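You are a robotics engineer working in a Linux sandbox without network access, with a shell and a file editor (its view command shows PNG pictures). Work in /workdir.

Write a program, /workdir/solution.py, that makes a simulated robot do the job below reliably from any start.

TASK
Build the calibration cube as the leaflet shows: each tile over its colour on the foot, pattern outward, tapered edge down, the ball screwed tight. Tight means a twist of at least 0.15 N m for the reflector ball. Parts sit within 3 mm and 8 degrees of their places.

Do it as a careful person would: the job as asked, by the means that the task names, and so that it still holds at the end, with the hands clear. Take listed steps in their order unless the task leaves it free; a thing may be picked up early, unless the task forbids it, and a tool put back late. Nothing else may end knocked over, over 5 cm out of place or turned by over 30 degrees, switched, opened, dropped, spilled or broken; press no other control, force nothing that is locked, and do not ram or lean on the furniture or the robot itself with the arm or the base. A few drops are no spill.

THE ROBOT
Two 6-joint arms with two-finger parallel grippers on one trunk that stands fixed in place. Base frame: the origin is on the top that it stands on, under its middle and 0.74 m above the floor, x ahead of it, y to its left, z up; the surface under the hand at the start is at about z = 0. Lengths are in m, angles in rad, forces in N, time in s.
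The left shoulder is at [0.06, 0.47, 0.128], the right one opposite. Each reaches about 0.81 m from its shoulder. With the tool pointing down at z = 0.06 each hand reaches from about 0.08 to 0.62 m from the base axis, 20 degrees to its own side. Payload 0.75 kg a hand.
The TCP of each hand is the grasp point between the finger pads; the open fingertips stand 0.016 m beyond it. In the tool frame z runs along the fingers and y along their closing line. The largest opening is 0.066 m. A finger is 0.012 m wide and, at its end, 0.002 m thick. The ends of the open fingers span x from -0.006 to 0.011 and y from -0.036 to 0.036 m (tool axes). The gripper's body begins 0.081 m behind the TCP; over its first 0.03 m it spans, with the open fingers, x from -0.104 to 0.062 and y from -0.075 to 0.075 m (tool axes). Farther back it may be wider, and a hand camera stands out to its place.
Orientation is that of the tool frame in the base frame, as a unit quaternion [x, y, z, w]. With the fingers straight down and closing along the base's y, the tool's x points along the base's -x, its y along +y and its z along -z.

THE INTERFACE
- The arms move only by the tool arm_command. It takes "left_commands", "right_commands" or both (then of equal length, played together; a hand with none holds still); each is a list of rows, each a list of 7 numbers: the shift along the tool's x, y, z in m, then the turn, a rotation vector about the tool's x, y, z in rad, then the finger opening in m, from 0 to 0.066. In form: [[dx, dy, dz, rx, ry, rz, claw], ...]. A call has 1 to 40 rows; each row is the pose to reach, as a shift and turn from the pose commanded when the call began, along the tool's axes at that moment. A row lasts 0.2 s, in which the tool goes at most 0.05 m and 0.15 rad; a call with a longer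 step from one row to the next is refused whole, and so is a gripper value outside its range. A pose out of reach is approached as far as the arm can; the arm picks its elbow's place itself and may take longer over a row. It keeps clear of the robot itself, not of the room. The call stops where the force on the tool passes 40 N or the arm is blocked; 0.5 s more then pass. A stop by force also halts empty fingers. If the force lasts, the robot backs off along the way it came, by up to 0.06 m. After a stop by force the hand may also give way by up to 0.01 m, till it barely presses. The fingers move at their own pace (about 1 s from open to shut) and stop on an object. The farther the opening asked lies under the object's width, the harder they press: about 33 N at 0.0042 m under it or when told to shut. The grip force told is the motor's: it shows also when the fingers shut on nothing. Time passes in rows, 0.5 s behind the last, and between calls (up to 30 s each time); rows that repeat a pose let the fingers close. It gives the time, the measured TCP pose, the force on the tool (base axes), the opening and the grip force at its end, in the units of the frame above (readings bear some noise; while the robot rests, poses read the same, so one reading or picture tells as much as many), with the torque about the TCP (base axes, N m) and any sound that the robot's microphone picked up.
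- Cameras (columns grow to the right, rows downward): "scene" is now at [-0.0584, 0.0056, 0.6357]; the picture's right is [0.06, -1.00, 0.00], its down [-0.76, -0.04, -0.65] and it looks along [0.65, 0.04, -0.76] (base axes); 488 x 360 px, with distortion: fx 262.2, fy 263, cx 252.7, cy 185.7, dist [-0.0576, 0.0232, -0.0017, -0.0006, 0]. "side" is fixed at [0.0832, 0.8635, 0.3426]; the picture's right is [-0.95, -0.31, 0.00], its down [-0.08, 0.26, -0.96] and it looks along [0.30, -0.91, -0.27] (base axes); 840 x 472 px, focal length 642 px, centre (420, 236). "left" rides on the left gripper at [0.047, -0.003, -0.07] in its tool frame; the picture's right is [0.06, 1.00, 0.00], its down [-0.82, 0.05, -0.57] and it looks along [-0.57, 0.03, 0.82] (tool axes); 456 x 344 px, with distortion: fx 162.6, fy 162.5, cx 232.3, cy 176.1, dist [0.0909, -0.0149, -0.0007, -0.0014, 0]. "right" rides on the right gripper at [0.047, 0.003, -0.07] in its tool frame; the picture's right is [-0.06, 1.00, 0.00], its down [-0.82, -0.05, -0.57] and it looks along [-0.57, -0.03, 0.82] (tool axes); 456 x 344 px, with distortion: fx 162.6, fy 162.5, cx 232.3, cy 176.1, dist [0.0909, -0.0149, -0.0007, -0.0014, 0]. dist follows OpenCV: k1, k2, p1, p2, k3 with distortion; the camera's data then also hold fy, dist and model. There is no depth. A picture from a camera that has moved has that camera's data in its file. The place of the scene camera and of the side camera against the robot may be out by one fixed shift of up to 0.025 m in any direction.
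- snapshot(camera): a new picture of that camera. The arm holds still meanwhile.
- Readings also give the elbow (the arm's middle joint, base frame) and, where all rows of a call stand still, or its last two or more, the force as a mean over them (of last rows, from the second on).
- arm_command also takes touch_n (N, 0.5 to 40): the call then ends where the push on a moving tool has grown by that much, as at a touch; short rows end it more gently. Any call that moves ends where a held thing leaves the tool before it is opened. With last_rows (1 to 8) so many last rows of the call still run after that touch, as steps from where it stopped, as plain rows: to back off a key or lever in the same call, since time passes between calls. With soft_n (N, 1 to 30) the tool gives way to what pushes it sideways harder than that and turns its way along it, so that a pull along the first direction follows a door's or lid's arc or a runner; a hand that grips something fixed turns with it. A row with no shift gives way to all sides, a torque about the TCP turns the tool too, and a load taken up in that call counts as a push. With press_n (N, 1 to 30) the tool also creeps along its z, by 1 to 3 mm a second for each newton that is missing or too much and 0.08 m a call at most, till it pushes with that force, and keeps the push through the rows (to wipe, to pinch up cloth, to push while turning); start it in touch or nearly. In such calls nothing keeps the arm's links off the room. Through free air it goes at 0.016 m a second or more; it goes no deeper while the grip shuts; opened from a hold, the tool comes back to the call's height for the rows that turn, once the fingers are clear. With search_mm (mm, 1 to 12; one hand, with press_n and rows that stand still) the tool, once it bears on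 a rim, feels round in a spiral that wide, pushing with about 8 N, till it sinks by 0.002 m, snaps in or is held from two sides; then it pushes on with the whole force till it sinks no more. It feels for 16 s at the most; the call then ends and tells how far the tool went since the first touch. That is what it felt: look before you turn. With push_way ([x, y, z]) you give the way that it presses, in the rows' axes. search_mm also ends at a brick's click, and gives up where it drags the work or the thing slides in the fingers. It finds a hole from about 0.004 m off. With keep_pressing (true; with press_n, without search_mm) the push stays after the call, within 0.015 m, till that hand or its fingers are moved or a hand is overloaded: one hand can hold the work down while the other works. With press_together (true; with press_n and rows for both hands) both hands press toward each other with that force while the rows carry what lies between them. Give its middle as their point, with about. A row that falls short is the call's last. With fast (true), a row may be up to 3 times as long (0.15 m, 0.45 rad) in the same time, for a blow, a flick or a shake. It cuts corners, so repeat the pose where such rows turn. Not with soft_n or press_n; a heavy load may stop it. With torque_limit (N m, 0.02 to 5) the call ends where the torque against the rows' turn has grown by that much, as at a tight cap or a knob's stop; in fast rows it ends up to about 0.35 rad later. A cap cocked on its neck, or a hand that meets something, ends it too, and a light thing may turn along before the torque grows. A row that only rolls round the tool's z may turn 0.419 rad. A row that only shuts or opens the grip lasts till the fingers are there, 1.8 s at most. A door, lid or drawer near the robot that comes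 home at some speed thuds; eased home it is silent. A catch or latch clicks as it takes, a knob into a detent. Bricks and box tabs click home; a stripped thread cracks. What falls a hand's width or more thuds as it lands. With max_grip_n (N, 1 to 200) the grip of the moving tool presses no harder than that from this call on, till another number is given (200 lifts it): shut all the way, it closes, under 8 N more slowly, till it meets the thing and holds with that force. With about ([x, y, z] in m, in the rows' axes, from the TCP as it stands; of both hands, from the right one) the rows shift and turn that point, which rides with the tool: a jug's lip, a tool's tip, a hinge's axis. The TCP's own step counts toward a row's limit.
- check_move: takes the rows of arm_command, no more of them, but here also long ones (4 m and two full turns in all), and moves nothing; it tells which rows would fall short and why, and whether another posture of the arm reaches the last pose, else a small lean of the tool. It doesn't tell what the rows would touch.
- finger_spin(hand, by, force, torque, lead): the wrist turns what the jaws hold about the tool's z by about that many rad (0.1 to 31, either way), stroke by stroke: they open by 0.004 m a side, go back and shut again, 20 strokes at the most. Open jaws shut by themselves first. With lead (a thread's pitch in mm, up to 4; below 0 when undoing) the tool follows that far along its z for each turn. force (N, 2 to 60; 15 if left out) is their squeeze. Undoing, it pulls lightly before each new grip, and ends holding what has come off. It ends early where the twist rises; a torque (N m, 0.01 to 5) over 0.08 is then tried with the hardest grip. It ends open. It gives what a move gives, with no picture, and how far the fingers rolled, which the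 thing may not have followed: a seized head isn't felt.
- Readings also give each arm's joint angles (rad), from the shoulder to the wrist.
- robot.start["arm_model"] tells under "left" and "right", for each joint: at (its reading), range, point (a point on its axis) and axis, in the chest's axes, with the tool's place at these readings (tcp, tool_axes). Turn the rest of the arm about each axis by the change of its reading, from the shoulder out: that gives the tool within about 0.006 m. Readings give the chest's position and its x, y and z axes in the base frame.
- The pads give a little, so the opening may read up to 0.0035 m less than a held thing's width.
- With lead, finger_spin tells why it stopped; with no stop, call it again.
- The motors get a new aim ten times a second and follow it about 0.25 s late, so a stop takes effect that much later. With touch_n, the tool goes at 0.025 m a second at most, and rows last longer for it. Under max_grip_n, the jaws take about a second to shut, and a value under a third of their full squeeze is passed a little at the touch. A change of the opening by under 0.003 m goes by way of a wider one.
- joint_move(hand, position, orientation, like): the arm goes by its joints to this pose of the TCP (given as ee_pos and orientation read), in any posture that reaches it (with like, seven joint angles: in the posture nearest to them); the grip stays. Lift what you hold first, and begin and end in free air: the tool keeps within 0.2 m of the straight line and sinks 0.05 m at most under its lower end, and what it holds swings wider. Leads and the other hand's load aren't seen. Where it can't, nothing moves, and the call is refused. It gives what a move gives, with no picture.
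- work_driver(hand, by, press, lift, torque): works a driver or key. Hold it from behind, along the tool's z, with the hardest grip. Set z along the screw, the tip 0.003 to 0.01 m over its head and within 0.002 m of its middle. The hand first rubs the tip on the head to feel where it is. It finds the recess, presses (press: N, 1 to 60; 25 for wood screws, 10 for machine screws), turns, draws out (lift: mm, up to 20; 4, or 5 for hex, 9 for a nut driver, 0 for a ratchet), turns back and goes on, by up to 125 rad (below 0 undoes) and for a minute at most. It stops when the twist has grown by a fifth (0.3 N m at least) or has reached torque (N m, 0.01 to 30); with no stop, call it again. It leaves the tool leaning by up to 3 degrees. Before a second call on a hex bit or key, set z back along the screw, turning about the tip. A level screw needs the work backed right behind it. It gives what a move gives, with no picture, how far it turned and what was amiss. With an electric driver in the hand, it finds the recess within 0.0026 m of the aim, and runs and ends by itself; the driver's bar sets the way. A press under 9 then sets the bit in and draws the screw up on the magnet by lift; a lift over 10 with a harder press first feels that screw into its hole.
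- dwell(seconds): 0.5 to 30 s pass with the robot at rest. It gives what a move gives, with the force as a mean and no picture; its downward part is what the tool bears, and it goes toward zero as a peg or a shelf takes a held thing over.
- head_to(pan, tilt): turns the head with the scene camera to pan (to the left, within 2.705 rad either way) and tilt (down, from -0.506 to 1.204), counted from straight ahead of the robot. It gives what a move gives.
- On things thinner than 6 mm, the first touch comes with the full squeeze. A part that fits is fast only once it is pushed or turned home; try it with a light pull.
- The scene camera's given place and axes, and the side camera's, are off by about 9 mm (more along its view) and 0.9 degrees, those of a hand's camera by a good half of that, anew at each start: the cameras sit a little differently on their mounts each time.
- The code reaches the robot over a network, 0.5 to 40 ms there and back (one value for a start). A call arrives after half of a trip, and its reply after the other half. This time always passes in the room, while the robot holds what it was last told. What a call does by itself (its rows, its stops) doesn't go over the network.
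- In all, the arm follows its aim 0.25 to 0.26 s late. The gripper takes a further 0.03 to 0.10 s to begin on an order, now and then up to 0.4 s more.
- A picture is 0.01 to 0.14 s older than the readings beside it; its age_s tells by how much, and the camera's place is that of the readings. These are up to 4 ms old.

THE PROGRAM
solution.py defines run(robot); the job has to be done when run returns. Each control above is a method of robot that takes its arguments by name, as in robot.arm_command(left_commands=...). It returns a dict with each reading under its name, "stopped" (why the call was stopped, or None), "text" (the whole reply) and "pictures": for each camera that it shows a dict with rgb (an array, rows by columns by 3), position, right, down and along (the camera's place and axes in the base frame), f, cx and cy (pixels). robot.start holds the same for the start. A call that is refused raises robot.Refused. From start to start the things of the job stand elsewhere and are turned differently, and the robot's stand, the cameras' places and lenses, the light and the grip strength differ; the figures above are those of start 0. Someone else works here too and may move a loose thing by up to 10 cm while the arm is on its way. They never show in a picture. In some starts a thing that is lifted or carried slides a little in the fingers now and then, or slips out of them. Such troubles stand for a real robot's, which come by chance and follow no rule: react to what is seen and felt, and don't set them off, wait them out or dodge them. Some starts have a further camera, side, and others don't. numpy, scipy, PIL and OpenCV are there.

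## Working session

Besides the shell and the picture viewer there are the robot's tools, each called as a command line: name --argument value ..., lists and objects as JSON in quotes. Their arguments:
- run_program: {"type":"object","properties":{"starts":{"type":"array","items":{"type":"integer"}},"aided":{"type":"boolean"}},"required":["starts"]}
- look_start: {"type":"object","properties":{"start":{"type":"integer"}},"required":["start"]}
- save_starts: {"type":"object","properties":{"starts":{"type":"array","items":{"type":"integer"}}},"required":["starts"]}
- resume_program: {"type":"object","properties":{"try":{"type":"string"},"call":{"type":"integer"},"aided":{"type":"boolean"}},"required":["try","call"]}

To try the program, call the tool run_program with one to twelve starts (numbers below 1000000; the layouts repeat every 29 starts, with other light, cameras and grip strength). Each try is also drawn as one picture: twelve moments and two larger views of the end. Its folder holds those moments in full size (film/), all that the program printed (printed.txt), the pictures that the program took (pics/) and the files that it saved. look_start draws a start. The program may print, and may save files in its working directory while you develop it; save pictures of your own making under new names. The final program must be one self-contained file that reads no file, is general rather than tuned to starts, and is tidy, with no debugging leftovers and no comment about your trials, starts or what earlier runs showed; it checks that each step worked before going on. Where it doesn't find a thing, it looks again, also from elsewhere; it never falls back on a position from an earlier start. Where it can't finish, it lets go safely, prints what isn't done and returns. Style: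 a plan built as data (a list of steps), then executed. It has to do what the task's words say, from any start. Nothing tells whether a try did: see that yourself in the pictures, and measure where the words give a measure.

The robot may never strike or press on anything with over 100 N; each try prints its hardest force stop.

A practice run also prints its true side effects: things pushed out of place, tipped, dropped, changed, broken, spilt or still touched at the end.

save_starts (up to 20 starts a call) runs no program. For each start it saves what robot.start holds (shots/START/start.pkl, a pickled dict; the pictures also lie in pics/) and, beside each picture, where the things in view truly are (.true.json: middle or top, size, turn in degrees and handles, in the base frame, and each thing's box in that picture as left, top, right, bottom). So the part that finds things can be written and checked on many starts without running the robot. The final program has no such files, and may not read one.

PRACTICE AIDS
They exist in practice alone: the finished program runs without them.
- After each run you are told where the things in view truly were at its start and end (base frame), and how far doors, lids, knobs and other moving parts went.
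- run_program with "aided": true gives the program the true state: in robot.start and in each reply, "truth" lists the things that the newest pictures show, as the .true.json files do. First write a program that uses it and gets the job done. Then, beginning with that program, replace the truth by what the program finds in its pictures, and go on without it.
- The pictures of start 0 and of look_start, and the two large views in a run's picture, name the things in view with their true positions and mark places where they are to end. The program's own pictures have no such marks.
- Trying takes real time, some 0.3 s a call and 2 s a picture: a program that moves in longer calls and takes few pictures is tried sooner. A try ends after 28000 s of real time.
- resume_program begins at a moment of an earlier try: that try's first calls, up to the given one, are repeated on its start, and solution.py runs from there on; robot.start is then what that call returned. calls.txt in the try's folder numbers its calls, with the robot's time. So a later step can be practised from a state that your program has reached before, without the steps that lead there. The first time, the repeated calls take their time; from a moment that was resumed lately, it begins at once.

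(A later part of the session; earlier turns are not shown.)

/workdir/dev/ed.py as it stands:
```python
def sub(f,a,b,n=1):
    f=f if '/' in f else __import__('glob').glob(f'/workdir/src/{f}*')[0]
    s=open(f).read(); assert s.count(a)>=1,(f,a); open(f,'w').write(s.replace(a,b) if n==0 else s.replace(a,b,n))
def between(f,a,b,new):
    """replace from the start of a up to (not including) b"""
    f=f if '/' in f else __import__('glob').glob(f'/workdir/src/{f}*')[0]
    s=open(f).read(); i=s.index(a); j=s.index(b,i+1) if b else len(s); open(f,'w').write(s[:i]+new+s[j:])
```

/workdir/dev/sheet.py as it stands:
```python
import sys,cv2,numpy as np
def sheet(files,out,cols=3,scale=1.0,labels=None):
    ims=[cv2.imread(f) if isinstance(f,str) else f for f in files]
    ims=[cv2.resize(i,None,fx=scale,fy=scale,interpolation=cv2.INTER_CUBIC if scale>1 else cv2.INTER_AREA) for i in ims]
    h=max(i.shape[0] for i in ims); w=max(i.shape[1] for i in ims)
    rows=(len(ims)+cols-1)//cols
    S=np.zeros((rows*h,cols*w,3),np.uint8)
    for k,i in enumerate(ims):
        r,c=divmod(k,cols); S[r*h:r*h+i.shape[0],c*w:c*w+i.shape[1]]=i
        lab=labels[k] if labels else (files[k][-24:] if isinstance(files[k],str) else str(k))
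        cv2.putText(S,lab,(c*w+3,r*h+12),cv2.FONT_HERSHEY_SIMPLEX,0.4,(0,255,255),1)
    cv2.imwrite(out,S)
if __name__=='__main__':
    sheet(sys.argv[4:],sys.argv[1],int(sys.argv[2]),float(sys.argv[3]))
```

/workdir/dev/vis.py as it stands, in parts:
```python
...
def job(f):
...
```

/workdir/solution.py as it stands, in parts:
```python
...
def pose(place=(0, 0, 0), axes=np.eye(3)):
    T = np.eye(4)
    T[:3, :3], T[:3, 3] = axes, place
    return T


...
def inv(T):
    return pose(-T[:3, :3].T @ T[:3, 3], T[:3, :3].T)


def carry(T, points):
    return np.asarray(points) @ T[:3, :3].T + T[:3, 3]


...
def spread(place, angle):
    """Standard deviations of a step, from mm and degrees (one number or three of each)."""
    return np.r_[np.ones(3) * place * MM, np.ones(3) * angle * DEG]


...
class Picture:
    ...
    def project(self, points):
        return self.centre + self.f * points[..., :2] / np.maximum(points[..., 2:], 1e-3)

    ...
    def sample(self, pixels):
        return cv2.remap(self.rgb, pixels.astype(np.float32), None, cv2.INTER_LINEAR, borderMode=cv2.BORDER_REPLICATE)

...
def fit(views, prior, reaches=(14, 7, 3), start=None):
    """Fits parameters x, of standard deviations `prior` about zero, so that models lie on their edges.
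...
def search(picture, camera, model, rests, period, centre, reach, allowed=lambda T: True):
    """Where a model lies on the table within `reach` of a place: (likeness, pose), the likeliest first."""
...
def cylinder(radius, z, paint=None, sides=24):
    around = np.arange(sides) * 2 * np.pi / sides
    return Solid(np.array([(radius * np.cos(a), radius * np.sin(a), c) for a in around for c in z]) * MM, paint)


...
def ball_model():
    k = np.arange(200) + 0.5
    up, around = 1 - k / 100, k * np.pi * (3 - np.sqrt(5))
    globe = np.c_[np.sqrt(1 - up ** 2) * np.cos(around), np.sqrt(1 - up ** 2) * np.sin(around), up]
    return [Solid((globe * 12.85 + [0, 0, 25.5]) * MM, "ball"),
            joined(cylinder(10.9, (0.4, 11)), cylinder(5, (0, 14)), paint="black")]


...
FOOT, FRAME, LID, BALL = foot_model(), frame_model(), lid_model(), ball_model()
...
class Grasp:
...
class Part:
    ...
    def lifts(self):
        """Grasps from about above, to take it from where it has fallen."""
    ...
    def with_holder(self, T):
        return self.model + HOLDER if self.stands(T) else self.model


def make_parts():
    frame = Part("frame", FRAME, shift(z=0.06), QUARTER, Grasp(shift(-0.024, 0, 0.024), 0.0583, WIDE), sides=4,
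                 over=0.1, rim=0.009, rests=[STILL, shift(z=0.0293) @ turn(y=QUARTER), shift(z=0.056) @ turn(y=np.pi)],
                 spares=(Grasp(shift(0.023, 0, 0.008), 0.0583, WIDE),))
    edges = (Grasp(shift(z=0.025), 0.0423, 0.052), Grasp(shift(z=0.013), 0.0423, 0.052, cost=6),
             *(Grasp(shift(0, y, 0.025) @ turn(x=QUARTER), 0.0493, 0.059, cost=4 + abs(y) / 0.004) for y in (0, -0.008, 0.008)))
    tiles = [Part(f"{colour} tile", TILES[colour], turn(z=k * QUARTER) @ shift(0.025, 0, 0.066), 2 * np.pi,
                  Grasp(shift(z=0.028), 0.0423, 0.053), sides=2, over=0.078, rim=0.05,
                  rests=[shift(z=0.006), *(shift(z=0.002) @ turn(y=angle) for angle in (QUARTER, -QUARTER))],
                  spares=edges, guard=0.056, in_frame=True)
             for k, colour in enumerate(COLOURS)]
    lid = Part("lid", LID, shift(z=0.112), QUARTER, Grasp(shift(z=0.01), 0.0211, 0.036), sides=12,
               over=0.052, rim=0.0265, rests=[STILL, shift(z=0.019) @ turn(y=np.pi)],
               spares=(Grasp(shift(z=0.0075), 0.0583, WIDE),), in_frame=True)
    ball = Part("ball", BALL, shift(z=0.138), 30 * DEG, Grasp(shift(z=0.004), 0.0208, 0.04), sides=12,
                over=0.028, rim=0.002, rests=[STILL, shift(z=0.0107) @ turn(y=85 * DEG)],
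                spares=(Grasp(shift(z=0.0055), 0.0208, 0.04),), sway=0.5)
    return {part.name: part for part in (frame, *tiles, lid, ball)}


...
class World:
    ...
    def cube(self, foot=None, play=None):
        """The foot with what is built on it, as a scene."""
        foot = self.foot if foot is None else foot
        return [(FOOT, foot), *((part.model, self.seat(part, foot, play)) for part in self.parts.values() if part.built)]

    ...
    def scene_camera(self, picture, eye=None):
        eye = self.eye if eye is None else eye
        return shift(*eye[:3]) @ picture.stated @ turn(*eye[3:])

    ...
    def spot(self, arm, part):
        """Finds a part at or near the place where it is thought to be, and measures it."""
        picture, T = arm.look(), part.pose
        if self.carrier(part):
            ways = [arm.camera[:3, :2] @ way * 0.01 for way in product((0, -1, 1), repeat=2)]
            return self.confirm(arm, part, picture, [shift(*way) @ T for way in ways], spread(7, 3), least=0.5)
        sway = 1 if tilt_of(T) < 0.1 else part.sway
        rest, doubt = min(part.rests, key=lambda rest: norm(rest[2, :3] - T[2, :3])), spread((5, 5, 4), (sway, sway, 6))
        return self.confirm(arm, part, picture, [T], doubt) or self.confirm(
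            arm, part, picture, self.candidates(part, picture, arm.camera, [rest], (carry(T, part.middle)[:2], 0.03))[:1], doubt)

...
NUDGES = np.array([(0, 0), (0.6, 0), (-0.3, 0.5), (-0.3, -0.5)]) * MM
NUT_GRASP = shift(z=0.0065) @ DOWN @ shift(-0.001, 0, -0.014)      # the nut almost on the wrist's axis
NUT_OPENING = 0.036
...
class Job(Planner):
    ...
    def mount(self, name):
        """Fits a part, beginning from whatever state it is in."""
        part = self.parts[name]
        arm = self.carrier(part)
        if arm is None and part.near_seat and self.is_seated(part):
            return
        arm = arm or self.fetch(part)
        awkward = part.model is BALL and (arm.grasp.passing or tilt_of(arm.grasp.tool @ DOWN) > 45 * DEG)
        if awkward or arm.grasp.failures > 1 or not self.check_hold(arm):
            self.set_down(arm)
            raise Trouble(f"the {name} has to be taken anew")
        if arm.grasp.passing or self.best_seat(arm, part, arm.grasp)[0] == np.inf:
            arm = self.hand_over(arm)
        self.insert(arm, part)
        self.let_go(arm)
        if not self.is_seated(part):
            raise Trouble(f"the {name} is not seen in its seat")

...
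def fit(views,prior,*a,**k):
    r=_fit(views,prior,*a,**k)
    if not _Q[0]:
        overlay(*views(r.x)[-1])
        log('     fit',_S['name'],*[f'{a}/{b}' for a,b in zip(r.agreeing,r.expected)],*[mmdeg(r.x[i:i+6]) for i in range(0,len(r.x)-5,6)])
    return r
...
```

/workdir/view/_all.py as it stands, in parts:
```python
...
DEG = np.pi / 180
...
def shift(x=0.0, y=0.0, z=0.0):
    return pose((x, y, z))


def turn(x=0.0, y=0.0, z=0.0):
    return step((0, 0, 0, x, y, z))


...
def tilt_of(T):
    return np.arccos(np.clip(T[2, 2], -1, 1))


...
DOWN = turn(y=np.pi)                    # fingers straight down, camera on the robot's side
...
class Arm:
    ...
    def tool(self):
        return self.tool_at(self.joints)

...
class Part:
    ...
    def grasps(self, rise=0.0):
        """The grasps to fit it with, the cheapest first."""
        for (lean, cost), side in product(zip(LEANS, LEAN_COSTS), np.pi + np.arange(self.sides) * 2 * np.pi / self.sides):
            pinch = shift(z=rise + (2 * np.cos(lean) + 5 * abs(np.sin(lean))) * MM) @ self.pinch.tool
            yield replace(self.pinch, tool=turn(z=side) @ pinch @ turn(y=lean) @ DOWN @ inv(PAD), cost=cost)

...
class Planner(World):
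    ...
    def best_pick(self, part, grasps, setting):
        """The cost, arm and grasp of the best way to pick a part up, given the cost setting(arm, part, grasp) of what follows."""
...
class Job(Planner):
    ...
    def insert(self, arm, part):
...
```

```bash
cd /workdir && cat > view/t12.py <<'E'
import sys; sys.path.insert(0,'/workdir/dev')
from vis import *
for run in sys.argv[1:]:
    J=job(f'runs/{run}/step7_*.pkl'); b=J.parts['ball']; print(run,J.foot[:2,3])
    for x,y in product((.15,.25,.35),(-.28,-.18,.18,.28)):
        s=''
        for yaw in range(0,360,45):
            b.pose=shift(x,y)@turn(z=yaw*DEG)@b.rests[1]
            c,a,g=J.best_pick(b,b.grasps(),J.best_seat); s+='     -  ' if g is None else f'{tilt_of(g.tool@DOWN)/DEG:4.0f}/{c:3.0f}'
        print(x,y,s,flush=True)
E
export OMP_NUM_THREADS=1
(timeout 150 python3 view/t12.py 043_start148 > view/t8a.txt 2>&1 &  timeout 150 python3 view/t12.py 043_start147 > view/t8b.txt 2>&1; wait); cat view/t8a.txt view/t8b.txt
```

```text
043_start148 [ 0.284 -0.077]
0.15 -0.28   50/ 12  60/ 16  50/ 11  40/  8  40/  5  80/ 24  80/ 24  50/ 12
0.15 -0.18   80/ 24  70/ 27  50/ 11  50/ 16  40/  4  60/ 16  50/ 19  50/ 12
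0.15 0.18   40/  4  40/  4  60/ 19  60/ 19  40/  4  50/ 17  40/  5  50/ 10
0.15 0.28   40/  4  40/  4  80/ 25  80/ 24  40/ 15  40/  8  40/  4  40/  4
0.25 -0.28      -       -       -    40/  8  40/  9     -       -       -  
0.25 -0.18      -       -    90/ 38     -    40/  7  50/ 15  50/ 13  40/  9
0.25 0.18   50/ 10  40/  4  40/  6  60/ 18  40/  4  40/  8  50/ 13  40/  7
0.25 0.28   40/  4  40/  4  40/  8  70/ 21  40/ 14  40/  4  40/  4  40/  4
0.35 -0.28   60/ 22  60/ 26  50/ 22  50/ 20  50/ 16  60/ 24  40/  4  40/  9
0.35 -0.18   60/ 21     -    90/ 32  90/ 33     -    60/ 23  50/ 12  60/ 19
0.35 0.18   60/ 20  40/  4  40/  4  60/ 20  40/  4  40/  5  50/ 14     -  
0.35 0.28   40/  5  40/  4  40/  4  50/ 15  40/  6  40/  4  40/  4  60/ 14
043_start147 [ 0.238 -0.024]
0.15 -0.28      -       -       -    40/ 10  40/  6  80/ 29     -       -  
0.15 -0.18      -       -       -       -       -       -       -       -  
0.15 0.18   40/  4  40/  4  60/ 20  50/ 17  40/  4  50/ 17  50/ 18  60/ 23
0.15 0.28   40/  4  40/  6  80/ 27  80/ 27  40/  7  40/  8  40/  4  40/  4
0.25 -0.28   60/ 14  60/ 15  50/ 14     -    60/ 21  70/ 28  90/ 39  40/ 16
0.25 -0.18   60/ 14  80/ 33  70/ 26  80/ 27  40/  8  60/ 17  50/ 13  50/ 15
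0.25 0.18   40/  4  40/  4  40/  6  50/ 15  40/  4  50/ 11  50/ 18  50/ 13
0.25 0.28   40/  4  40/  4  60/ 14  70/ 22  40/ 14  40/  4  40/  4  40/  4
0.35 -0.28   90/ 33  90/ 43  70/ 23  50/ 12  50/ 13  60/ 17  40/  9  90/ 37
0.35 -0.18   90/ 32     -    70/ 24  60/ 19  40/ 12  60/ 20  60/ 23  90/ 37
0.35 0.18   50/ 10  40/  4  40/  4  60/ 20  40/  4  50/ 16  60/ 21     -  
0.35 0.28   50/ 10  40/  4  40/  4  50/ 16  40/  5  40/  4  40/ 10  50/ 13
```

resume_program --try "043_start148" --call 217 --aided true

```text
start 148: the program crashed; ended at 1009 s after 196 calls; force stops 0; side effects: mc ball is still touched; picture: runs/044_start148/film.png
truly, at the start (base frame, m): cube frame middle [0.243, 0.256, 0.028], turned -70.0 degrees; red marker tile middle [0.233, -0.397, 0.031], turned -116.0 degrees; green marker tile middle [0.291, -0.278, 0.031], turned -116.0 degrees; blue marker tile middle [0.204, -0.456, 0.031], turned -116.0 degrees; yellow marker tile middle [0.262, -0.337, 0.031], turned -116.0 degrees; cube lid middle [0.363, 0.046, 0.009], turned 1.0 degrees; reflector ball middle [0.313, 0.197, 0.019], turned -164.0 degrees; target foot middle [0.288, -0.072, 0.069], turned -90.0 degrees; tile holder middle [0.248, -0.367, 0.009], turned -116.0 degrees; calibration cube leaflet middle [0.548, -0.083, 0.133], turned -89.0 degrees
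truly, at the end (base frame, m): cube frame middle [0.288, -0.072, 0.088], turned -179.0 degrees; red marker tile middle [0.262, -0.072, 0.091], turned -89.0 degrees; green marker tile middle [0.288, -0.097, 0.091], turned 1.0 degrees; blue marker tile middle [0.312, -0.071, 0.091], turned 91.0 degrees; yellow marker tile middle [0.287, -0.046, 0.091], turned -179.0 degrees; cube lid middle [0.288, -0.072, 0.122], turned 3.0 degrees; reflector ball middle [0.288, -0.072, 0.15], turned 96.0 degrees; target foot middle [0.288, -0.072, 0.069], turned -90.0 degrees; calibration cube leaflet middle [0.548, -0.083, 0.133], turned -89.0 degrees; tile holder middle [0.242, -0.365, 0.009], turned -116.0 degrees
Could not set the ball on the rod: the ball is no longer before the fingers.
Could not set the ball on the rod: the ball is not seen in its seat.
Could not set the ball on the rod: the ball has to be taken anew.
Traceback (most recent call last):
  File "solution.py", line 1863, in run
    try: _run(_Robot(robot))
         ~~~~^^^^^^^^^^^^^^^
  File "solution.py", line 1749, in run
    action(job, *arguments)
    ~~~~~~^^^^^^^^^^^^^^^^^
  File "solution.py", line 1850, in go
    log('=====',k,title); _pk.dump(dict(state=_state(J),calls=_S['calls']),open(f'step{k}_{_S["calls"]}.pkl','wb')); return action(J,*a)
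                                                                                                                            ~~~~~~^^^^^^
  File "solution.py", line 1680, in tighten
    self.let_go(arm)
    ~~~~~~~~~~~^^^^^
  File "solution.py", line 1873, in let_go
    if arm.held.model is BALL and _once[0]:
       ^^^^^^^^^^^^^^
AttributeError: 'NoneType' object has no attribute 'model'
```

```bash
cd /workdir && cp view/solution_v042.py solution.py && grep -v -E "   fit |roll|find_foot" runs/044_start148/log.txt | cut -c1-190 | sed -n 8,135p
```

```text
[ 217     0]       TRUTH target foot [0.288, -0.072, 0.069] yaw -90.0 tilt 0
[ 217     0]       TRUTH tile holder [0.242, -0.365, 0.009] yaw -116.0 tilt 0
[ 217     0]       TRUTH calibration cube leaflet [0.548, -0.083, 0.133] yaw -89.0 tilt 0
[ 217     0] ===== 7 set the ball on the rod
[ 217     0]   choose ball left  cost 1 [ -1.    0.   22.1   0.  160.   -0. ] lean 20 slant 20
[ 218   571]   travel left [ 57.  -2. 123. -17.  48.  66.]
[ 219   571]      measure s001 ball 1 1.0 [-1.5 -1.2 -1.8  0.  -0.  -1.6] mid [304.8 190.7  17.4] tilt 0
[ 220   575]       TRUTH reflector ball [0.258, 0.209, 0.019] yaw -166.0 tilt 0
[ 221   575]      measure s002 ball 1 0
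[ 221   575]   TROUBLE in take the ball is no longer before the fingers
[ 221   575] recover
[ 223   579] ===== 7 set the ball on the rod
[ 226   584]   candidates ball [284.7 526.8  12.5]t85 [251.9 204.5  19.1]t0 [251.9 204.6  19.1]t0 [254.6 206.5  12.5]t85
[ 227   598]   travel left [-25. -32. 143.  12.  54. -29.]
[ 228   598]   candidates ball [280.2 533.2  12.5]t85 [282.8 533.   19.1]t0 [282.8 532.6  19.1]t0
[ 228   598]      measure s004 ball 3 0.29 [ 0.1 -0.4  0.  -0.   0.1 -1.4] mid [280.4 532.4  12.4] tilt 85
[ 228   598]      measure s004 ball 21 0.29 [-4.9 -0.5  0.7 -0.1  0.6 -1.2] mid [275.4 532.3  20.9] tilt 86
[ 228   598]   identify False
[ 229   604]   travel left [ -34.  -10.  125.   18.   72. -128.]
[ 230   604]   candidates ball [328.9 558.   12.5]t85 [231.9 565.4  12.5]t85 [231.9 563.1  19.1]t0 [300.8 557.9  12.5]t85
[ 230   604]      measure s005 ball 4 0
[ 230   604]      measure s005 ball 28 0.28 [ 1.6  0.7 -5.4 22.9 -0.7 -4.2] mid [330.6 559.2  15.5] tilt 84
[ 230   604]   identify False
[ 231   609]   travel left [  37.    0.  113.   20.   70. -112.]
[ 232   609]   candidates ball [245.8 200.7  12.5]t85 [249.6 203.9  19.1]t0
[ 232   609]      measure s006 ball 2 1.0 [-12.7  -9.8 -12.2 -98.5 -47.  115.3] mid [247.6 203.   17.6] tilt 0
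[ 232   609]   identify True
[ 232   609]   choose ball left  cost 1 [ -1.    0.   22.1   0.  160.   -0. ] lean 20 slant 20
[ 233   618]   travel left [ 68.  -5. 126. -19.  56.  92.]
[ 234   618]      measure s007 ball 1 1.0 [ 2.5 -0.1 -0.2  0.  -0.  -1.9] mid [250.1 202.8  17.4] tilt 0
[ 236   623]      measure s008 ball 1 1.0 [-0.5 -0.3  0.1 -0.  -0.   0. ] mid [249.7 202.6  17.5] tilt 0
[ 238   627]      measure s009 ball 1 1.0 [-0.8 -0.1  0.5 -0.  -0.  -0. ] mid [248.9 202.5  18. ] tilt 0
[ 239   631]   settle [-0.1 -0.4 -1.1 -0.1 -0.1  0.2]
[ 240   632]   take ball F [0.9, -2.5, 1.9] Mz 0.09 w 20.3
[ 241   636]       TRUTH reflector ball [0.257, 0.212, 0.041] yaw -166.0 tilt 1
[ 242   637]       TRUTH reflector ball [0.255, 0.216, 0.069] yaw -166.0 tilt 2
[ 243   637]      measure s010 ball 27 0.95 [-0.6  0.   0.4 -0.  -0.6 -0. ] mid [246.  208.9  67.7] tilt 2
[ 243   637]   check_hold True [ -1.3   0.   23.2   0.  159.9  -0. ]
[ 244   642]       TRUTH reflector ball [0.286, -0.067, 0.181] yaw 126.0 tilt 1
[ 244   642]   travel left [67. 33. 51.  2. 75.  8.]
[ 246   646]       TRUTH reflector ball [0.288, -0.071, 0.17] yaw 125.0 tilt 1
[ 247   646]   bring 18.0  seen [-0.5  0.8 12.5  0.8  0.2 -0.1] F [-1.6, 1.6, -0.5] Mz 0.01 w 20.3
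[ 248   650]       TRUTH reflector ball [0.288, -0.072, 0.156] yaw 126.0 tilt 0
[ 249   650]   bring 7.0  seen [ 0.  -0.1 -1.   0.5  0.3  0.2] F [3.2, -6.0, 4.4] Mz -0.02 w 20.3
[ 251   655]   bring -3.0 guided seen [ 0.2 -0.  -0.9 -0.3  0.1 -0.3] F [-0.6, 0.5, 2.2] Mz 0.01 w 20.3
[ 251   655] FORCED MISS
[ 252   660]       TRUTH reflector ball [0.294, -0.069, 0.159] yaw 125.0 tilt 1
[ 253   661]       TRUTH reflector ball [0.302, -0.067, 0.154] yaw 126.0 tilt 20
[ 254   665]       TRUTH reflector ball [0.292, 0.133, 0.012] yaw -162.0 tilt 86
[ 254   665]    !! arm_command None ['heard: thud']
[ 256   669]   travel left [70.  0. 96. -2. 53. 14.]
[ 258   674]   travel left [ 44.  25.  61.  34.  85. -75.]
[ 259   674]      measure s016 ball 28 0
[ 259   674]   is_seated ball False
[ 259   674] recover
[ 261   679] ===== 7 set the ball on the rod
[ 264   685]   candidates ball [285.  129.   12.5]t85 [282.8 529.1  19.1]t0 [284.7 526.8  12.5]t85 [282.9 529.   19.1]t0
[ 265   701]   travel left [ 52.  -2. 116.   7.  50.  -9.]
[ 266   701]   candidates ball [283.5 128.1  12.5]t85 [281.4 133.6  19.1]t0 [281.3 133.6  19.1]t0
[ 266   701]      measure s018 ball 3 0.96 [ 0.2 -0.6 -1.1  0.3  0.1  1. ] mid [284.  127.7  11.3] tilt 85
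[ 266   701]   identify True
[ 266   701]   choose ball right  cost 15 [-13.3   0.   15.1 163.1  -0.   76.1] lean 50 slant 35
[ 268   712]   travel right [ 60.  39.  66.  32.  51. -60.]
[ 269   712]      measure s019 ball 1 0.84 [ 0.8  1.7 -0.3 -0.4 -0.1 -0.1] mid [284.8 129.4  11.2] tilt 85
[ 271   716]      measure s020 ball 1 0.73 [-0.3 -0.4  0.5 -0.4 -0.1  0.2] mid [284.6 129.   11.7] tilt 84
[ 273   720]      measure s021 ball 1 0.76 [ 0.  -0.3  0.3 -0.  -0.   0. ] mid [284.6 128.7  12. ] tilt 84
[ 274   724]   settle [-0.   0.2  0.5  0.1  0.2  0.1]
[ 275   725]   take ball F [-2.3, -3.9, 1.2] Mz 0.02 w 19.6
[ 276   729]       TRUTH reflector ball [0.29, 0.132, 0.022] yaw -161.0 tilt 84
[ 277   730]       TRUTH reflector ball [0.289, 0.13, 0.038] yaw -159.0 tilt 83
[ 278   742]       TRUTH reflector ball [0.138, -0.254, 0.077] yaw 62.0 tilt 85
[ 278   742]   travel right [ 80.  10. 117. -13.  93. 116.]
[ 279   745]       TRUTH reflector ball [0.138, -0.253, 0.018] yaw 61.0 tilt 85
[ 280   746]       TRUTH reflector ball [0.112, -0.286, 0.012] yaw -116.0 tilt 86
[ 281   750]       TRUTH reflector ball [0.108, -0.292, 0.012] yaw -119.0 tilt 86
[ 282   753]   set_down
[ 282   753] recover
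[ 283   755] ===== 7 set the ball on the rod
[ 286   760]   candidates ball [ 108.8 -299.7   12.5]t85 [282.8 529.1  19.1]t0 [284.7 526.8  12.5]t85 [282.9 529.   19.1]t0
[ 287   777]   travel right [100. -27. 141. -14.  71. 112.]
[ 288   777]   candidates ball [ 108.3 -298.8   12.5]t85 [ 105.5 -302.    19.1]t0 [ 105.5 -302.    19.1]t0 [ 105.1 -302.    19.1]t0
[ 288   777]      measure s023 ball 4 1.0 [ 0.8  0.2 -0.3  0.1  0.2  1.5] mid [ 108.9 -299.    12.2] tilt 85
[ 288   777]   identify True
[ 288   777]   choose ball right  cost 4 [ -5.9   0.   22.    0.  140.   -0. ] lean 40 slant 45
[ 289   784]   travel right [113.   5. 129. -23.  83. -27.]
[ 290   784]      measure s024 ball 1 0.96 [0.6 0.9 0.4 0.1 0.1 0.7] mid [ 109.4 -298.3   12.6] tilt 85
[ 292   788]      measure s025 ball 1 0.94 [-0.4 -0.4  0.   0.1  0.2 -0.2] mid [ 109.  -298.6   12.8] tilt 84
[ 294   792]      measure s026 ball 1 0.87 [-0.2  0.1  0.5 -0.1 -0.1  0.1] mid [ 108.8 -298.5   13.2] tilt 85
[ 295   796]   settle [-0.5 -1.   0.3  0.2 -0.  -0. ]
[ 296   798]   take ball F [-0.1, 0.1, 0.5] Mz 0.02 w 20.6
[ 297   802]       TRUTH reflector ball [0.109, -0.292, 0.036] yaw -120.0 tilt 86
[ 298   803]       TRUTH reflector ball [0.11, -0.295, 0.068] yaw -119.0 tilt 86
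[ 299   803]      measure s027 ball 27 0.93 [ 0.1 -0.1 -0.3 -0.1 -0.1 -0.1] mid [ 110.6 -301.7   68.9] tilt 85
[ 299   803]   check_hold True [ -5.3   0.   22.1   0.  140.   -0. ]
[ 300   810]       TRUTH reflector ball [0.286, -0.077, 0.18] yaw 115.0 tilt 2
[ 300   810]   travel right [ 77.  11.  93. -40.  70.  87.]
[ 302   814]       TRUTH reflector ball [0.287, -0.073, 0.171] yaw 114.0 tilt 2
[ 303   814]   bring 18.0  seen [-1.1 -1.  14.1 -0.3  0.8 -0.2] F [-0.2, -1.3, 0.8] Mz -0.06 w 20.6
[ 304   819]       TRUTH reflector ball [0.288, -0.072, 0.163] yaw 115.0 tilt 1
[ 305   819]   bring 7.0  seen [ 0.6  0.1  5.7 -0.3 -0.1  0.1] F [0.3, 0.4, -1.0] Mz 0.03 w 20.6
[ 306   823]       TRUTH reflector ball [0.288, -0.072, 0.156] yaw 114.0 tilt 0
[ 307   823]   bring -2.0 guided seen [-0.2 -0.1 -1.2 -0.1  0.1 -0.3] F [-1.2, -2.3, 3.1] Mz -0.01 w 20.6
[ 311   832]   travel right [ 90.   7.  88. -29.  84.  90.]
[ 312   832]   is_seated ball True
[ 312   832] ===== 8 screw the ball tight
[ 313   838]   travel right [ 60.  16.  71.   1.  91. -86.]
[ 314   838]   follow_ball 137.3 foot [285.1 -77.6   0.    0.    0.    0.9]
[ 316   842]   follow_ball 137.1 foot [285.  -77.2   0.    0.    0.    0.8]
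[ 318   851]   settle [ 1.  -0.5  0.5  0.2 -0.1 -0.2]
[ 324   858]   follow_ball 136.4 foot [285.2 -76.9   0.    0.    0.    1. ]
[ 325   863]   settle [-0.3 -0.   0.4  0.2  0.   0.1]
[ 331   870]   follow_ball 135.8 foot [285.1 -76.6   0.    0.    0.    0.8]
[ 332   875]   settle [ 0.2 -0.6 -0.3 -0.   0.1 -0.1]
[ 338   882]   follow_ball 135.4 foot [285.3 -76.7   0.    0.    0.    0.9]
[ 339   887]   settle [-0.  -0.2 -0.5 -0.1 -0.  -0. ]
[ 345   894]   follow_ball 134.9 foot [285.1 -76.5   0.    0.    0.    0.9]
[ 346   899]   settle [-0.   0.2  1.3 -0.1  0.   0.1]
[ 352   906]   follow_ball 134.4 foot [285.1 -76.5   0.    0.    0.    0.9]
[ 353   911]   settle [-0.5  0.5 -0.1 -0.  -0.1 -0.1]
[ 356   915]       TRUTH reflector ball [0.288, -0.072, 0.153] yaw 164.0 tilt 0
[ 359   918]   follow_ball 134.0 foot [284.9 -76.4   0.    0.    0.    0.9]
[ 360   923]   settle [ 0.1 -0.  -0.4 -0.  -0.1 -0.1]
[ 366   930]   follow_ball 133.4 foot [284.8 -76.3   0.    0.    0.    1. ]
[ 367   935]   settle [ 0.2 -0.3  0.9  0.1 -0.   0.1]
[ 373   942]   follow_ball 133.0 foot [285.  -76.2   0.    0.    0.    0.8]
[ 374   947]   settle [-0.6 -0.4 -1.8  0.1  0.1  0.1]
[ 380   954]   follow_ball 132.5 foot [284.9 -76.2   0.    0.    0.    0.9]
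[ 381   959]   settle [-0.4  0.5  0.6 -0.2  0.1  0.2]
```

```bash
cd /workdir && grep -E "follow_ball|roll 0.04" runs/044_start148/log.txt | tail -12 | cut -c1-140; python3 - <<'E'
import sys; sys.path.insert(0,'dev')
from ed import *
sub('30','globe * 12.85','globe * 12.8')
sub('50','Part("ball", BALL, shift(z=0.138), 30 * DEG, Grasp(shift(z=0.004)','Part("ball", BALL, shift(z=0.137), 30 * DEG, Grasp(shift(z=0.005)')
sub('50','over=0.028, rim=0.002','over=0.029, rim=0.002')
sub('70','NUT_GRASP = shift(z=0.0065)','NUT_GRASP = shift(z=0.007)')
sub('70','''        awkward = part.model is BALL and (arm.grasp.passing or tilt_of(arm.grasp.tool @ DOWN) > 45 * DEG)
''','''        aslant = arm.grasp.passing or tilt_of(arm.grasp.tool @ DOWN) > 45 * DEG
''')
sub('70','if awkward or arm.grasp.failures > 1','if (aslant and part.model is BALL) or arm.grasp.failures > 1')
sub('60','''            self.confirm''','''            self.confirm''') if False else None
E
cat src/[1-9]*.py > solution.py && python3 -m py_compile solution.py && cp solution.py view/solution_v045.py && rm -rf src_v045 && cp -r src src_v045 && diff view/solution_v042.py solution.py; awk 'length>135' solution.py
```

```text
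[ 373   942]   follow_ball 133.0 foot [285.  -76.2   0.    0.    0.    0.8]
[ 380   954]   follow_ball 132.5 foot [284.9 -76.2   0.    0.    0.    0.9]
[ 387   966]   follow_ball 132.0 foot [284.8 -76.1   0.    0.    0.    0.8]
[ 394   978]   follow_ball 131.5 foot [284.9 -76.    0.    0.    0.    0.8]
[ 401   990]   follow_ball 131.1 foot [285.  -76.    0.    0.    0.    0.9]
[ 407  1001]   roll 0.04 J6 0.452 lag 39 z 151.3 F [-0.2, 0.0, 12.3] Mz 0.1 w 19.9
[ 408  1002]   roll 0.04 J6 0.493 lag 37 z 151.3 F [-1.4, -3.0, 10.1] Mz 0.21 w 19.9
[ 409  1004]   roll 0.04 J6 0.524 lag 46 z 151.3 F [-0.3, -1.1, 13.8] Mz 0.22 w 19.9
[ 410  1005]   roll 0.04 J6 0.562 lag 48 z 151.3 F [-2.0, -4.4, 7.4] Mz 0.25 w 19.9
[ 411  1006]   roll 0.04 J6 0.599 lag 51 z 151.3 F [0.3, -0.4, 13.7] Mz 0.22 w 19.9
[ 412  1007]   roll 0.04 J6 0.632 lag 58 z 151.3 F [0.6, -0.4, 13.6] Mz 0.26 w 19.9
[ 413  1009]   roll 0.04 J6 0.671 lag 60 z 151.3 F [0.5, -0.5, 12.4] Mz 0.35 w 19.9
441c441
<     return [Solid((globe * 12.6 + [0, 0, 25.5]) * MM, "ball"),
---
>     return [Solid((globe * 12.8 + [0, 0, 25.5]) * MM, "ball"),
792c792
<     passing: bool = False       # it only serves to pass the part to the other hand
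---
>     passing: bool = False       # it only serves to pass the part on
868,869c868,870
<     ball = Part("ball", BALL, shift(z=0.138), 30 * DEG, Grasp(shift(z=0.004), 0.0208, 0.04), sides=12,
<                 over=0.028, rim=0.002, rests=[STILL, shift(z=0.0107) @ turn(y=85 * DEG)], sway=0.5)
---
>     ball = Part("ball", BALL, shift(z=0.137), 30 * DEG, Grasp(shift(z=0.005), 0.0208, 0.04), sides=12,
>                 over=0.029, rim=0.002, rests=[STILL, shift(z=0.0107) @ turn(y=85 * DEG)],
>                 spares=(Grasp(shift(z=0.0055), 0.0208, 0.04),), sway=0.5)
1025c1026,1028
<             result = fit(lambda x: [(picture, [(part.with_holder(T) + fingers, view @ nudged(T, x)), *others], 1)], doubt, reaches)
---
>             steady = part.model is BALL and tilt_of(T) < DEG        # the table tells its tilt better than its outline does
>             result = fit(lambda x: [(picture, [(part.with_holder(T) + fingers, view @ nudged(T, x)), *others], 1)],
>                          doubt * [1, 1, 1, 0.01, 0.01, 1] if steady else doubt, reaches)
1270c1273,1276
<         """The arm and the grasp for a loose part: one to fit it with if that can be had, else one to pass it on."""
---
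>         """The arm and the grasp for a loose part: one to fit it with if that can be had, else one to pass it on.
> 
>         The ball is too small for two hands, so it is passed on by way of the table.
>         """
1274c1280
<             passing, *way = self.best_pick(part, part.lifts(), self.best_taking)
---
>             passing, *way = self.best_pick(part, part.lifts(), (lambda *_: (0, None)) if part.model is BALL else self.best_taking)
1330c1336
< NUT_GRASP = shift(z=0.0065) @ DOWN @ shift(-0.001, 0, -0.014)      # the nut almost on the wrist's axis
---
> NUT_GRASP = shift(z=0.007) @ DOWN @ shift(-0.001, 0, -0.014)      # the nut almost on the wrist's axis
1622c1628,1629
<         if arm.grasp.failures > 1 or not self.check_hold(arm):
---
>         aslant = arm.grasp.passing or tilt_of(arm.grasp.tool @ DOWN) > 45 * DEG
>         if (aslant and part.model is BALL) or arm.grasp.failures > 1 or not self.check_hold(arm):
        result = fit(lambda x: [(picture, self.cube(inv(self.scene_camera(picture, x)) @ self.foot), 1)], spread(15, 0.9), (7, 4, 3), start)
            hits = search(picture, camera, part.with_holder(rest), [rest], part.period if tilt_of(rest) < 0.5 else 2 * np.pi, *area, allowed)
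        """Fits a part from guesses at its pose, the likeliest first; of the best fit, gives the share of agreeing edges and the pose."""
        top, flank = (picture.sample(picture.project(carry(inv(arm.camera) @ boss_up, cylinder(radius, (z, z + 1)).corners))[None]).sum(2)
        for z, roll, yaw, x, y in product((0.2, 0.27), (0, 30, 60, 90), (0, 20, -20), (0.22, 0.3, 0.38), (0.16, -0.16, 0.08, -0.08, 0)):
```

```bash
cd /workdir && python3 - <<'E'
import sys; sys.path.insert(0,'dev')
from ed import *
sub('60','''        result = fit(lambda x: [(picture, self.cube(inv(self.scene_camera(picture, x)) @ self.foot), 1)], spread(15, 0.9), (7, 4, 3), start)''',
'''        result = fit(lambda x: [(picture, self.cube(inv(self.scene_camera(picture, x)) @ self.foot), 1)],
                     spread(15, 0.9), (7, 4, 3), start)''')
sub('60','''            hits = search(picture, camera, part.with_holder(rest), [rest], part.period if tilt_of(rest) < 0.5 else 2 * np.pi, *area, allowed)''',
'''            period = part.period if tilt_of(rest) < 0.5 else 2 * np.pi
            hits = search(picture, camera, part.with_holder(rest), [rest], period, *area, allowed)''')
sub('60','''"""Fits a part from guesses at its pose, the likeliest first; of the best fit, gives the share of agreeing edges and the pose."""''',
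'''"""Fits a part from guesses at its pose, the likeliest first; gives the best fit's share of agreeing edges, and its pose."""''')
sub('60','''        top, flank = (picture.sample(picture.project(carry(inv(arm.camera) @ boss_up, cylinder(radius, (z, z + 1)).corners))[None]).sum(2)
''','''        seen = inv(arm.camera) @ boss_up
        top, flank = (picture.sample(picture.project(carry(seen, cylinder(radius, (z, z + 1)).corners))[None]).sum(2)
''')
sub('70','''        for z, roll, yaw, x, y in product((0.2, 0.27), (0, 30, 60, 90), (0, 20, -20), (0.22, 0.3, 0.38), (0.16, -0.16, 0.08, -0.08, 0)):''',
'''        for z, roll, yaw, x, y in product((0.2, 0.27), (0, 30, 60, 90), (0, 20, -20),
                                          (0.22, 0.3, 0.38), (0.16, -0.16, 0.08, -0.08, 0)):''')
sub('70','''            passing, *way = self.best_pick(part, part.lifts(), (lambda *_: (0, None)) if part.model is BALL else self.best_taking)''',
'''            relay = (lambda *_: (0, None)) if part.model is BALL else self.best_taking
            passing, *way = self.best_pick(part, part.lifts(), relay)''')
E
cat src/[1-9]*.py > solution.py && python3 -m py_compile solution.py && cp solution.py view/solution_v045.py && rm -rf src_v045 && cp -r src src_v045; grep -n -A9 "def lid_side" solution.py; python3 -m pyflakes solution.py 2>&1 | head
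```

```text
1100:    def lid_side(self, arm, picture, T):
1101-        """The lid's pose, turned over if need be. Its outline is alike either way up, but its boss has a dark flank."""
1102-        boss_up = T if carry(inv(T), arm.camera[:3, 3])[2] > 0 else T @ OVERTURNED
1103-        seen = inv(arm.camera) @ boss_up
1104-        top, flank = (picture.sample(picture.project(carry(seen, cylinder(radius, (z, z + 1)).corners))[None]).sum(2)
1105-                      for radius, z in ((7, 18), (11, 11.5)))
1106-        return boss_up if np.percentile(flank, 15) < 0.8 * np.median(top) else boss_up @ OVERTURNED
1107-
1108-    def check_hold(self, arm):
1109-        """Finds how a part sits in the fingers, even if it has slid or swung; tells whether it is seen there."""
python3.13: No module named pyflakes
```

run_program --starts '[149,150,151,152,153,154]'

```text
start 149: the program ran to its end; ended at 836 s after 371 calls; force stops 0; side effects: none; picture: runs/045_start149/film.png
truly, at the start (base frame, m): cube frame middle [0.302, 0.106, 0.028], turned -167.0 degrees; red marker tile middle [0.295, -0.336, 0.031], turned -95.0 degrees; green marker tile middle [0.307, -0.205, 0.031], turned -95.0 degrees; blue marker tile middle [0.289, -0.402, 0.031], turned -95.0 degrees; yellow marker tile middle [0.301, -0.271, 0.031], turned -95.0 degrees; cube lid middle [0.173, 0.195, 0.009], turned -41.0 degrees; reflector ball middle [0.365, 0.226, 0.019], turned 111.0 degrees; target foot middle [0.338, -0.072, 0.069], turned -90.0 degrees; tile holder middle [0.298, -0.303, 0.009], turned -95.0 degrees; calibration cube leaflet middle [0.593, 0.02, 0.133], turned -91.0 degrees
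truly, at the end (base frame, m): cube frame middle [0.338, -0.072, 0.088], turned -179.0 degrees; red marker tile middle [0.313, -0.072, 0.091], turned -89.0 degrees; green marker tile middle [0.338, -0.096, 0.091], turned 1.0 degrees; blue marker tile middle [0.363, -0.071, 0.091], turned 91.0 degrees; yellow marker tile middle [0.337, -0.046, 0.091], turned -178.0 degrees; cube lid middle [0.338, -0.071, 0.122], turned -87.0 degrees; reflector ball middle [0.338, -0.072, 0.15], turned 6.0 degrees; tile holder middle [0.291, -0.303, 0.009], turned -96.0 degrees; target foot middle [0.338, -0.072, 0.069], turned -90.0 degrees
The cube is built.

start 150: the program ran to its end; ended at 775 s after 348 calls; force stops 0; side effects: none; picture: runs/045_start150/film.png
truly, at the start (base frame, m): cube frame middle [0.358, 0.225, 0.028], turned 140.0 degrees; red marker tile middle [0.234, -0.321, 0.031], turned -116.0 degrees; green marker tile middle [0.291, -0.203, 0.031], turned -116.0 degrees; blue marker tile middle [0.205, -0.381, 0.031], turned -116.0 degrees; yellow marker tile middle [0.262, -0.262, 0.031], turned -116.0 degrees; cube lid middle [0.146, -0.041, 0.009], turned 41.0 degrees; reflector ball middle [0.273, 0.045, 0.019], turned 21.0 degrees; target foot middle [0.338, -0.072, 0.069], turned -90.0 degrees; calibration cube leaflet middle [0.543, -0.049, 0.133], turned -88.0 degrees; tile holder middle [0.248, -0.292, 0.009], turned -116.0 degrees
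truly, at the end (base frame, m): cube frame middle [0.338, -0.072, 0.088], turned -180.0 degrees; red marker tile middle [0.313, -0.072, 0.091], turned -90.0 degrees; green marker tile middle [0.338, -0.097, 0.091], turned 0.0 degrees; blue marker tile middle [0.363, -0.072, 0.091], turned 90.0 degrees; yellow marker tile middle [0.337, -0.047, 0.091], turned -180.0 degrees; cube lid middle [0.337, -0.072, 0.122], turned -90.0 degrees; reflector ball middle [0.338, -0.072, 0.15], turned -5.0 degrees; tile holder middle [0.245, -0.291, 0.009], turned -115.0 degrees; target foot middle [0.338, -0.072, 0.069], turned -90.0 degrees; calibration cube leaflet middle [0.543, -0.049, 0.133], turned -88.0 degrees
The cube is built.

start 151: the program ran to its end; ended at 796 s after 349 calls; force stops 0; side effects: none; picture: runs/045_start151/film.png
truly, at the start (base frame, m): cube frame middle [0.324, 0.305, 0.028], turned -47.0 degrees; red marker tile middle [0.235, -0.228, 0.031], turned -62.0 degrees; green marker tile middle [0.173, -0.112, 0.031], turned -62.0 degrees; blue marker tile middle [0.266, -0.287, 0.031], turned -62.0 degrees; yellow marker tile middle [0.204, -0.17, 0.031], turned -62.0 degrees; cube lid middle [0.362, -0.098, 0.009], turned 160.0 degrees; reflector ball middle [0.223, 0.256, 0.019], turned 61.0 degrees; target foot middle [0.288, 0.078, 0.069], turned -90.0 degrees; calibration cube leaflet middle [0.552, 0.076, 0.133], turned -89.0 degrees; tile holder middle [0.22, -0.199, 0.009], turned -62.0 degrees
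truly, at the end (base frame, m): cube frame middle [0.289, 0.079, 0.088], turned -88.0 degrees; red marker tile middle [0.264, 0.079, 0.091], turned -88.0 degrees; green marker tile middle [0.29, 0.054, 0.091], turned 2.0 degrees; blue marker tile middle [0.314, 0.08, 0.091], turned 92.0 degrees; yellow marker tile middle [0.288, 0.104, 0.091], turned -178.0 degrees; cube lid middle [0.289, 0.078, 0.122], turned -88.0 degrees; reflector ball middle [0.289, 0.079, 0.15], turned 12.0 degrees; tile holder middle [0.217, -0.201, 0.009], turned -62.0 degrees
The cube is built.

start 152: the program ran to its end; ended at 861 s after 378 calls; force stops 0; side effects: none; picture: runs/045_start152/film.png
truly, at the start (base frame, m): cube frame middle [0.295, 0.178, 0.028], turned 178.0 degrees; red marker tile middle [0.225, -0.322, 0.031], turned -93.0 degrees; green marker tile middle [0.233, -0.19, 0.031], turned -93.0 degrees; blue marker tile middle [0.221, -0.388, 0.031], turned -93.0 degrees; yellow marker tile middle [0.229, -0.256, 0.031], turned -93.0 degrees; cube lid middle [0.312, -0.149, 0.009], turned -104.0 degrees; reflector ball middle [0.126, 0.226, 0.019], turned 134.0 degrees; target foot middle [0.288, -0.022, 0.069], turned -90.0 degrees; calibration cube leaflet middle [0.55, -0.015, 0.133], turned -89.0 degrees; tile holder middle [0.227, -0.289, 0.009], turned -93.0 degrees
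truly, at the end (base frame, m): cube frame middle [0.288, -0.022, 0.088], turned 89.0 degrees; red marker tile middle [0.263, -0.021, 0.091], turned -91.0 degrees; green marker tile middle [0.287, -0.047, 0.091], turned -1.0 degrees; blue marker tile middle [0.313, -0.022, 0.091], turned 88.0 degrees; yellow marker tile middle [0.289, 0.003, 0.091], turned 179.0 degrees; cube lid middle [0.288, -0.021, 0.122], turned -91.0 degrees; reflector ball middle [0.288, -0.022, 0.15], turned -168.0 degrees; tile holder middle [0.223, -0.289, 0.009], turned -94.0 degrees
The cube is built.

start 153: the program ran to its end; ended at 812 s after 359 calls; force stops 0; side effects: none; picture: runs/045_start153/film.png
truly, at the start (base frame, m): cube frame middle [0.197, 0.056, 0.028], turned 105.0 degrees; red marker tile middle [0.301, -0.293, 0.031], turned -62.0 degrees; green marker tile middle [0.239, -0.176, 0.031], turned -62.0 degrees; blue marker tile middle [0.332, -0.351, 0.031], turned -62.0 degrees; yellow marker tile middle [0.27, -0.234, 0.031], turned -62.0 degrees; cube lid middle [0.444, 0.203, 0.009], turned 108.0 degrees; reflector ball middle [0.372, 0.226, 0.019], turned -113.0 degrees; target foot middle [0.338, -0.022, 0.069], turned -90.0 degrees; tile holder middle [0.286, -0.263, 0.009], turned -62.0 degrees; calibration cube leaflet middle [0.557, -0.11, 0.133], turned -101.0 degrees
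truly, at the end (base frame, m): cube frame middle [0.338, -0.022, 0.088], turned 92.0 degrees; red marker tile middle [0.313, -0.023, 0.091], turned -88.0 degrees; green marker tile middle [0.339, -0.048, 0.091], turned 2.0 degrees; blue marker tile middle [0.363, -0.021, 0.091], turned 92.0 degrees; yellow marker tile middle [0.337, 0.003, 0.091], turned -178.0 degrees; cube lid middle [0.338, -0.022, 0.122], turned -178.0 degrees; reflector ball middle [0.338, -0.022, 0.15], turned -64.0 degrees; tile holder middle [0.28, -0.267, 0.009], turned -62.0 degrees; calibration cube leaflet middle [0.557, -0.11, 0.133], turned -101.0 degrees
The cube is built.

start 154: the program ran to its end; ended at 768 s after 344 calls; force stops 0; side effects: none; picture: runs/045_start154/film.png
truly, at the start (base frame, m): cube frame middle [0.182, 0.261, 0.028], turned 33.0 degrees; red marker tile middle [0.244, -0.33, 0.031], turned -97.0 degrees; green marker tile middle [0.261, -0.199, 0.031], turned -97.0 degrees; blue marker tile middle [0.236, -0.395, 0.031], turned -97.0 degrees; yellow marker tile middle [0.253, -0.264, 0.031], turned -97.0 degrees; cube lid middle [0.224, 0.156, 0.009], turned 85.0 degrees; reflector ball middle [0.098, 0.034, 0.019], turned 131.0 degrees; calibration cube leaflet middle [0.478, -0.073, 0.133], turned -95.0 degrees; target foot middle [0.238, -0.022, 0.069], turned -90.0 degrees; tile holder middle [0.248, -0.297, 0.009], turned -97.0 degrees
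truly, at the end (base frame, m): cube frame middle [0.238, -0.022, 0.088], turned 92.0 degrees; red marker tile middle [0.213, -0.023, 0.091], turned -88.0 degrees; green marker tile middle [0.239, -0.047, 0.091], turned 2.0 degrees; blue marker tile middle [0.263, -0.021, 0.091], turned 93.0 degrees; yellow marker tile middle [0.237, 0.003, 0.091], turned -178.0 degrees; cube lid middle [0.238, -0.022, 0.122], turned 93.0 degrees; reflector ball middle [0.238, -0.022, 0.15], turned 136.0 degrees; tile holder middle [0.246, -0.297, 0.009], turned -97.0 degrees; calibration cube leaflet middle [0.478, -0.073, 0.133], turned -95.0 degrees
The cube is built.
```

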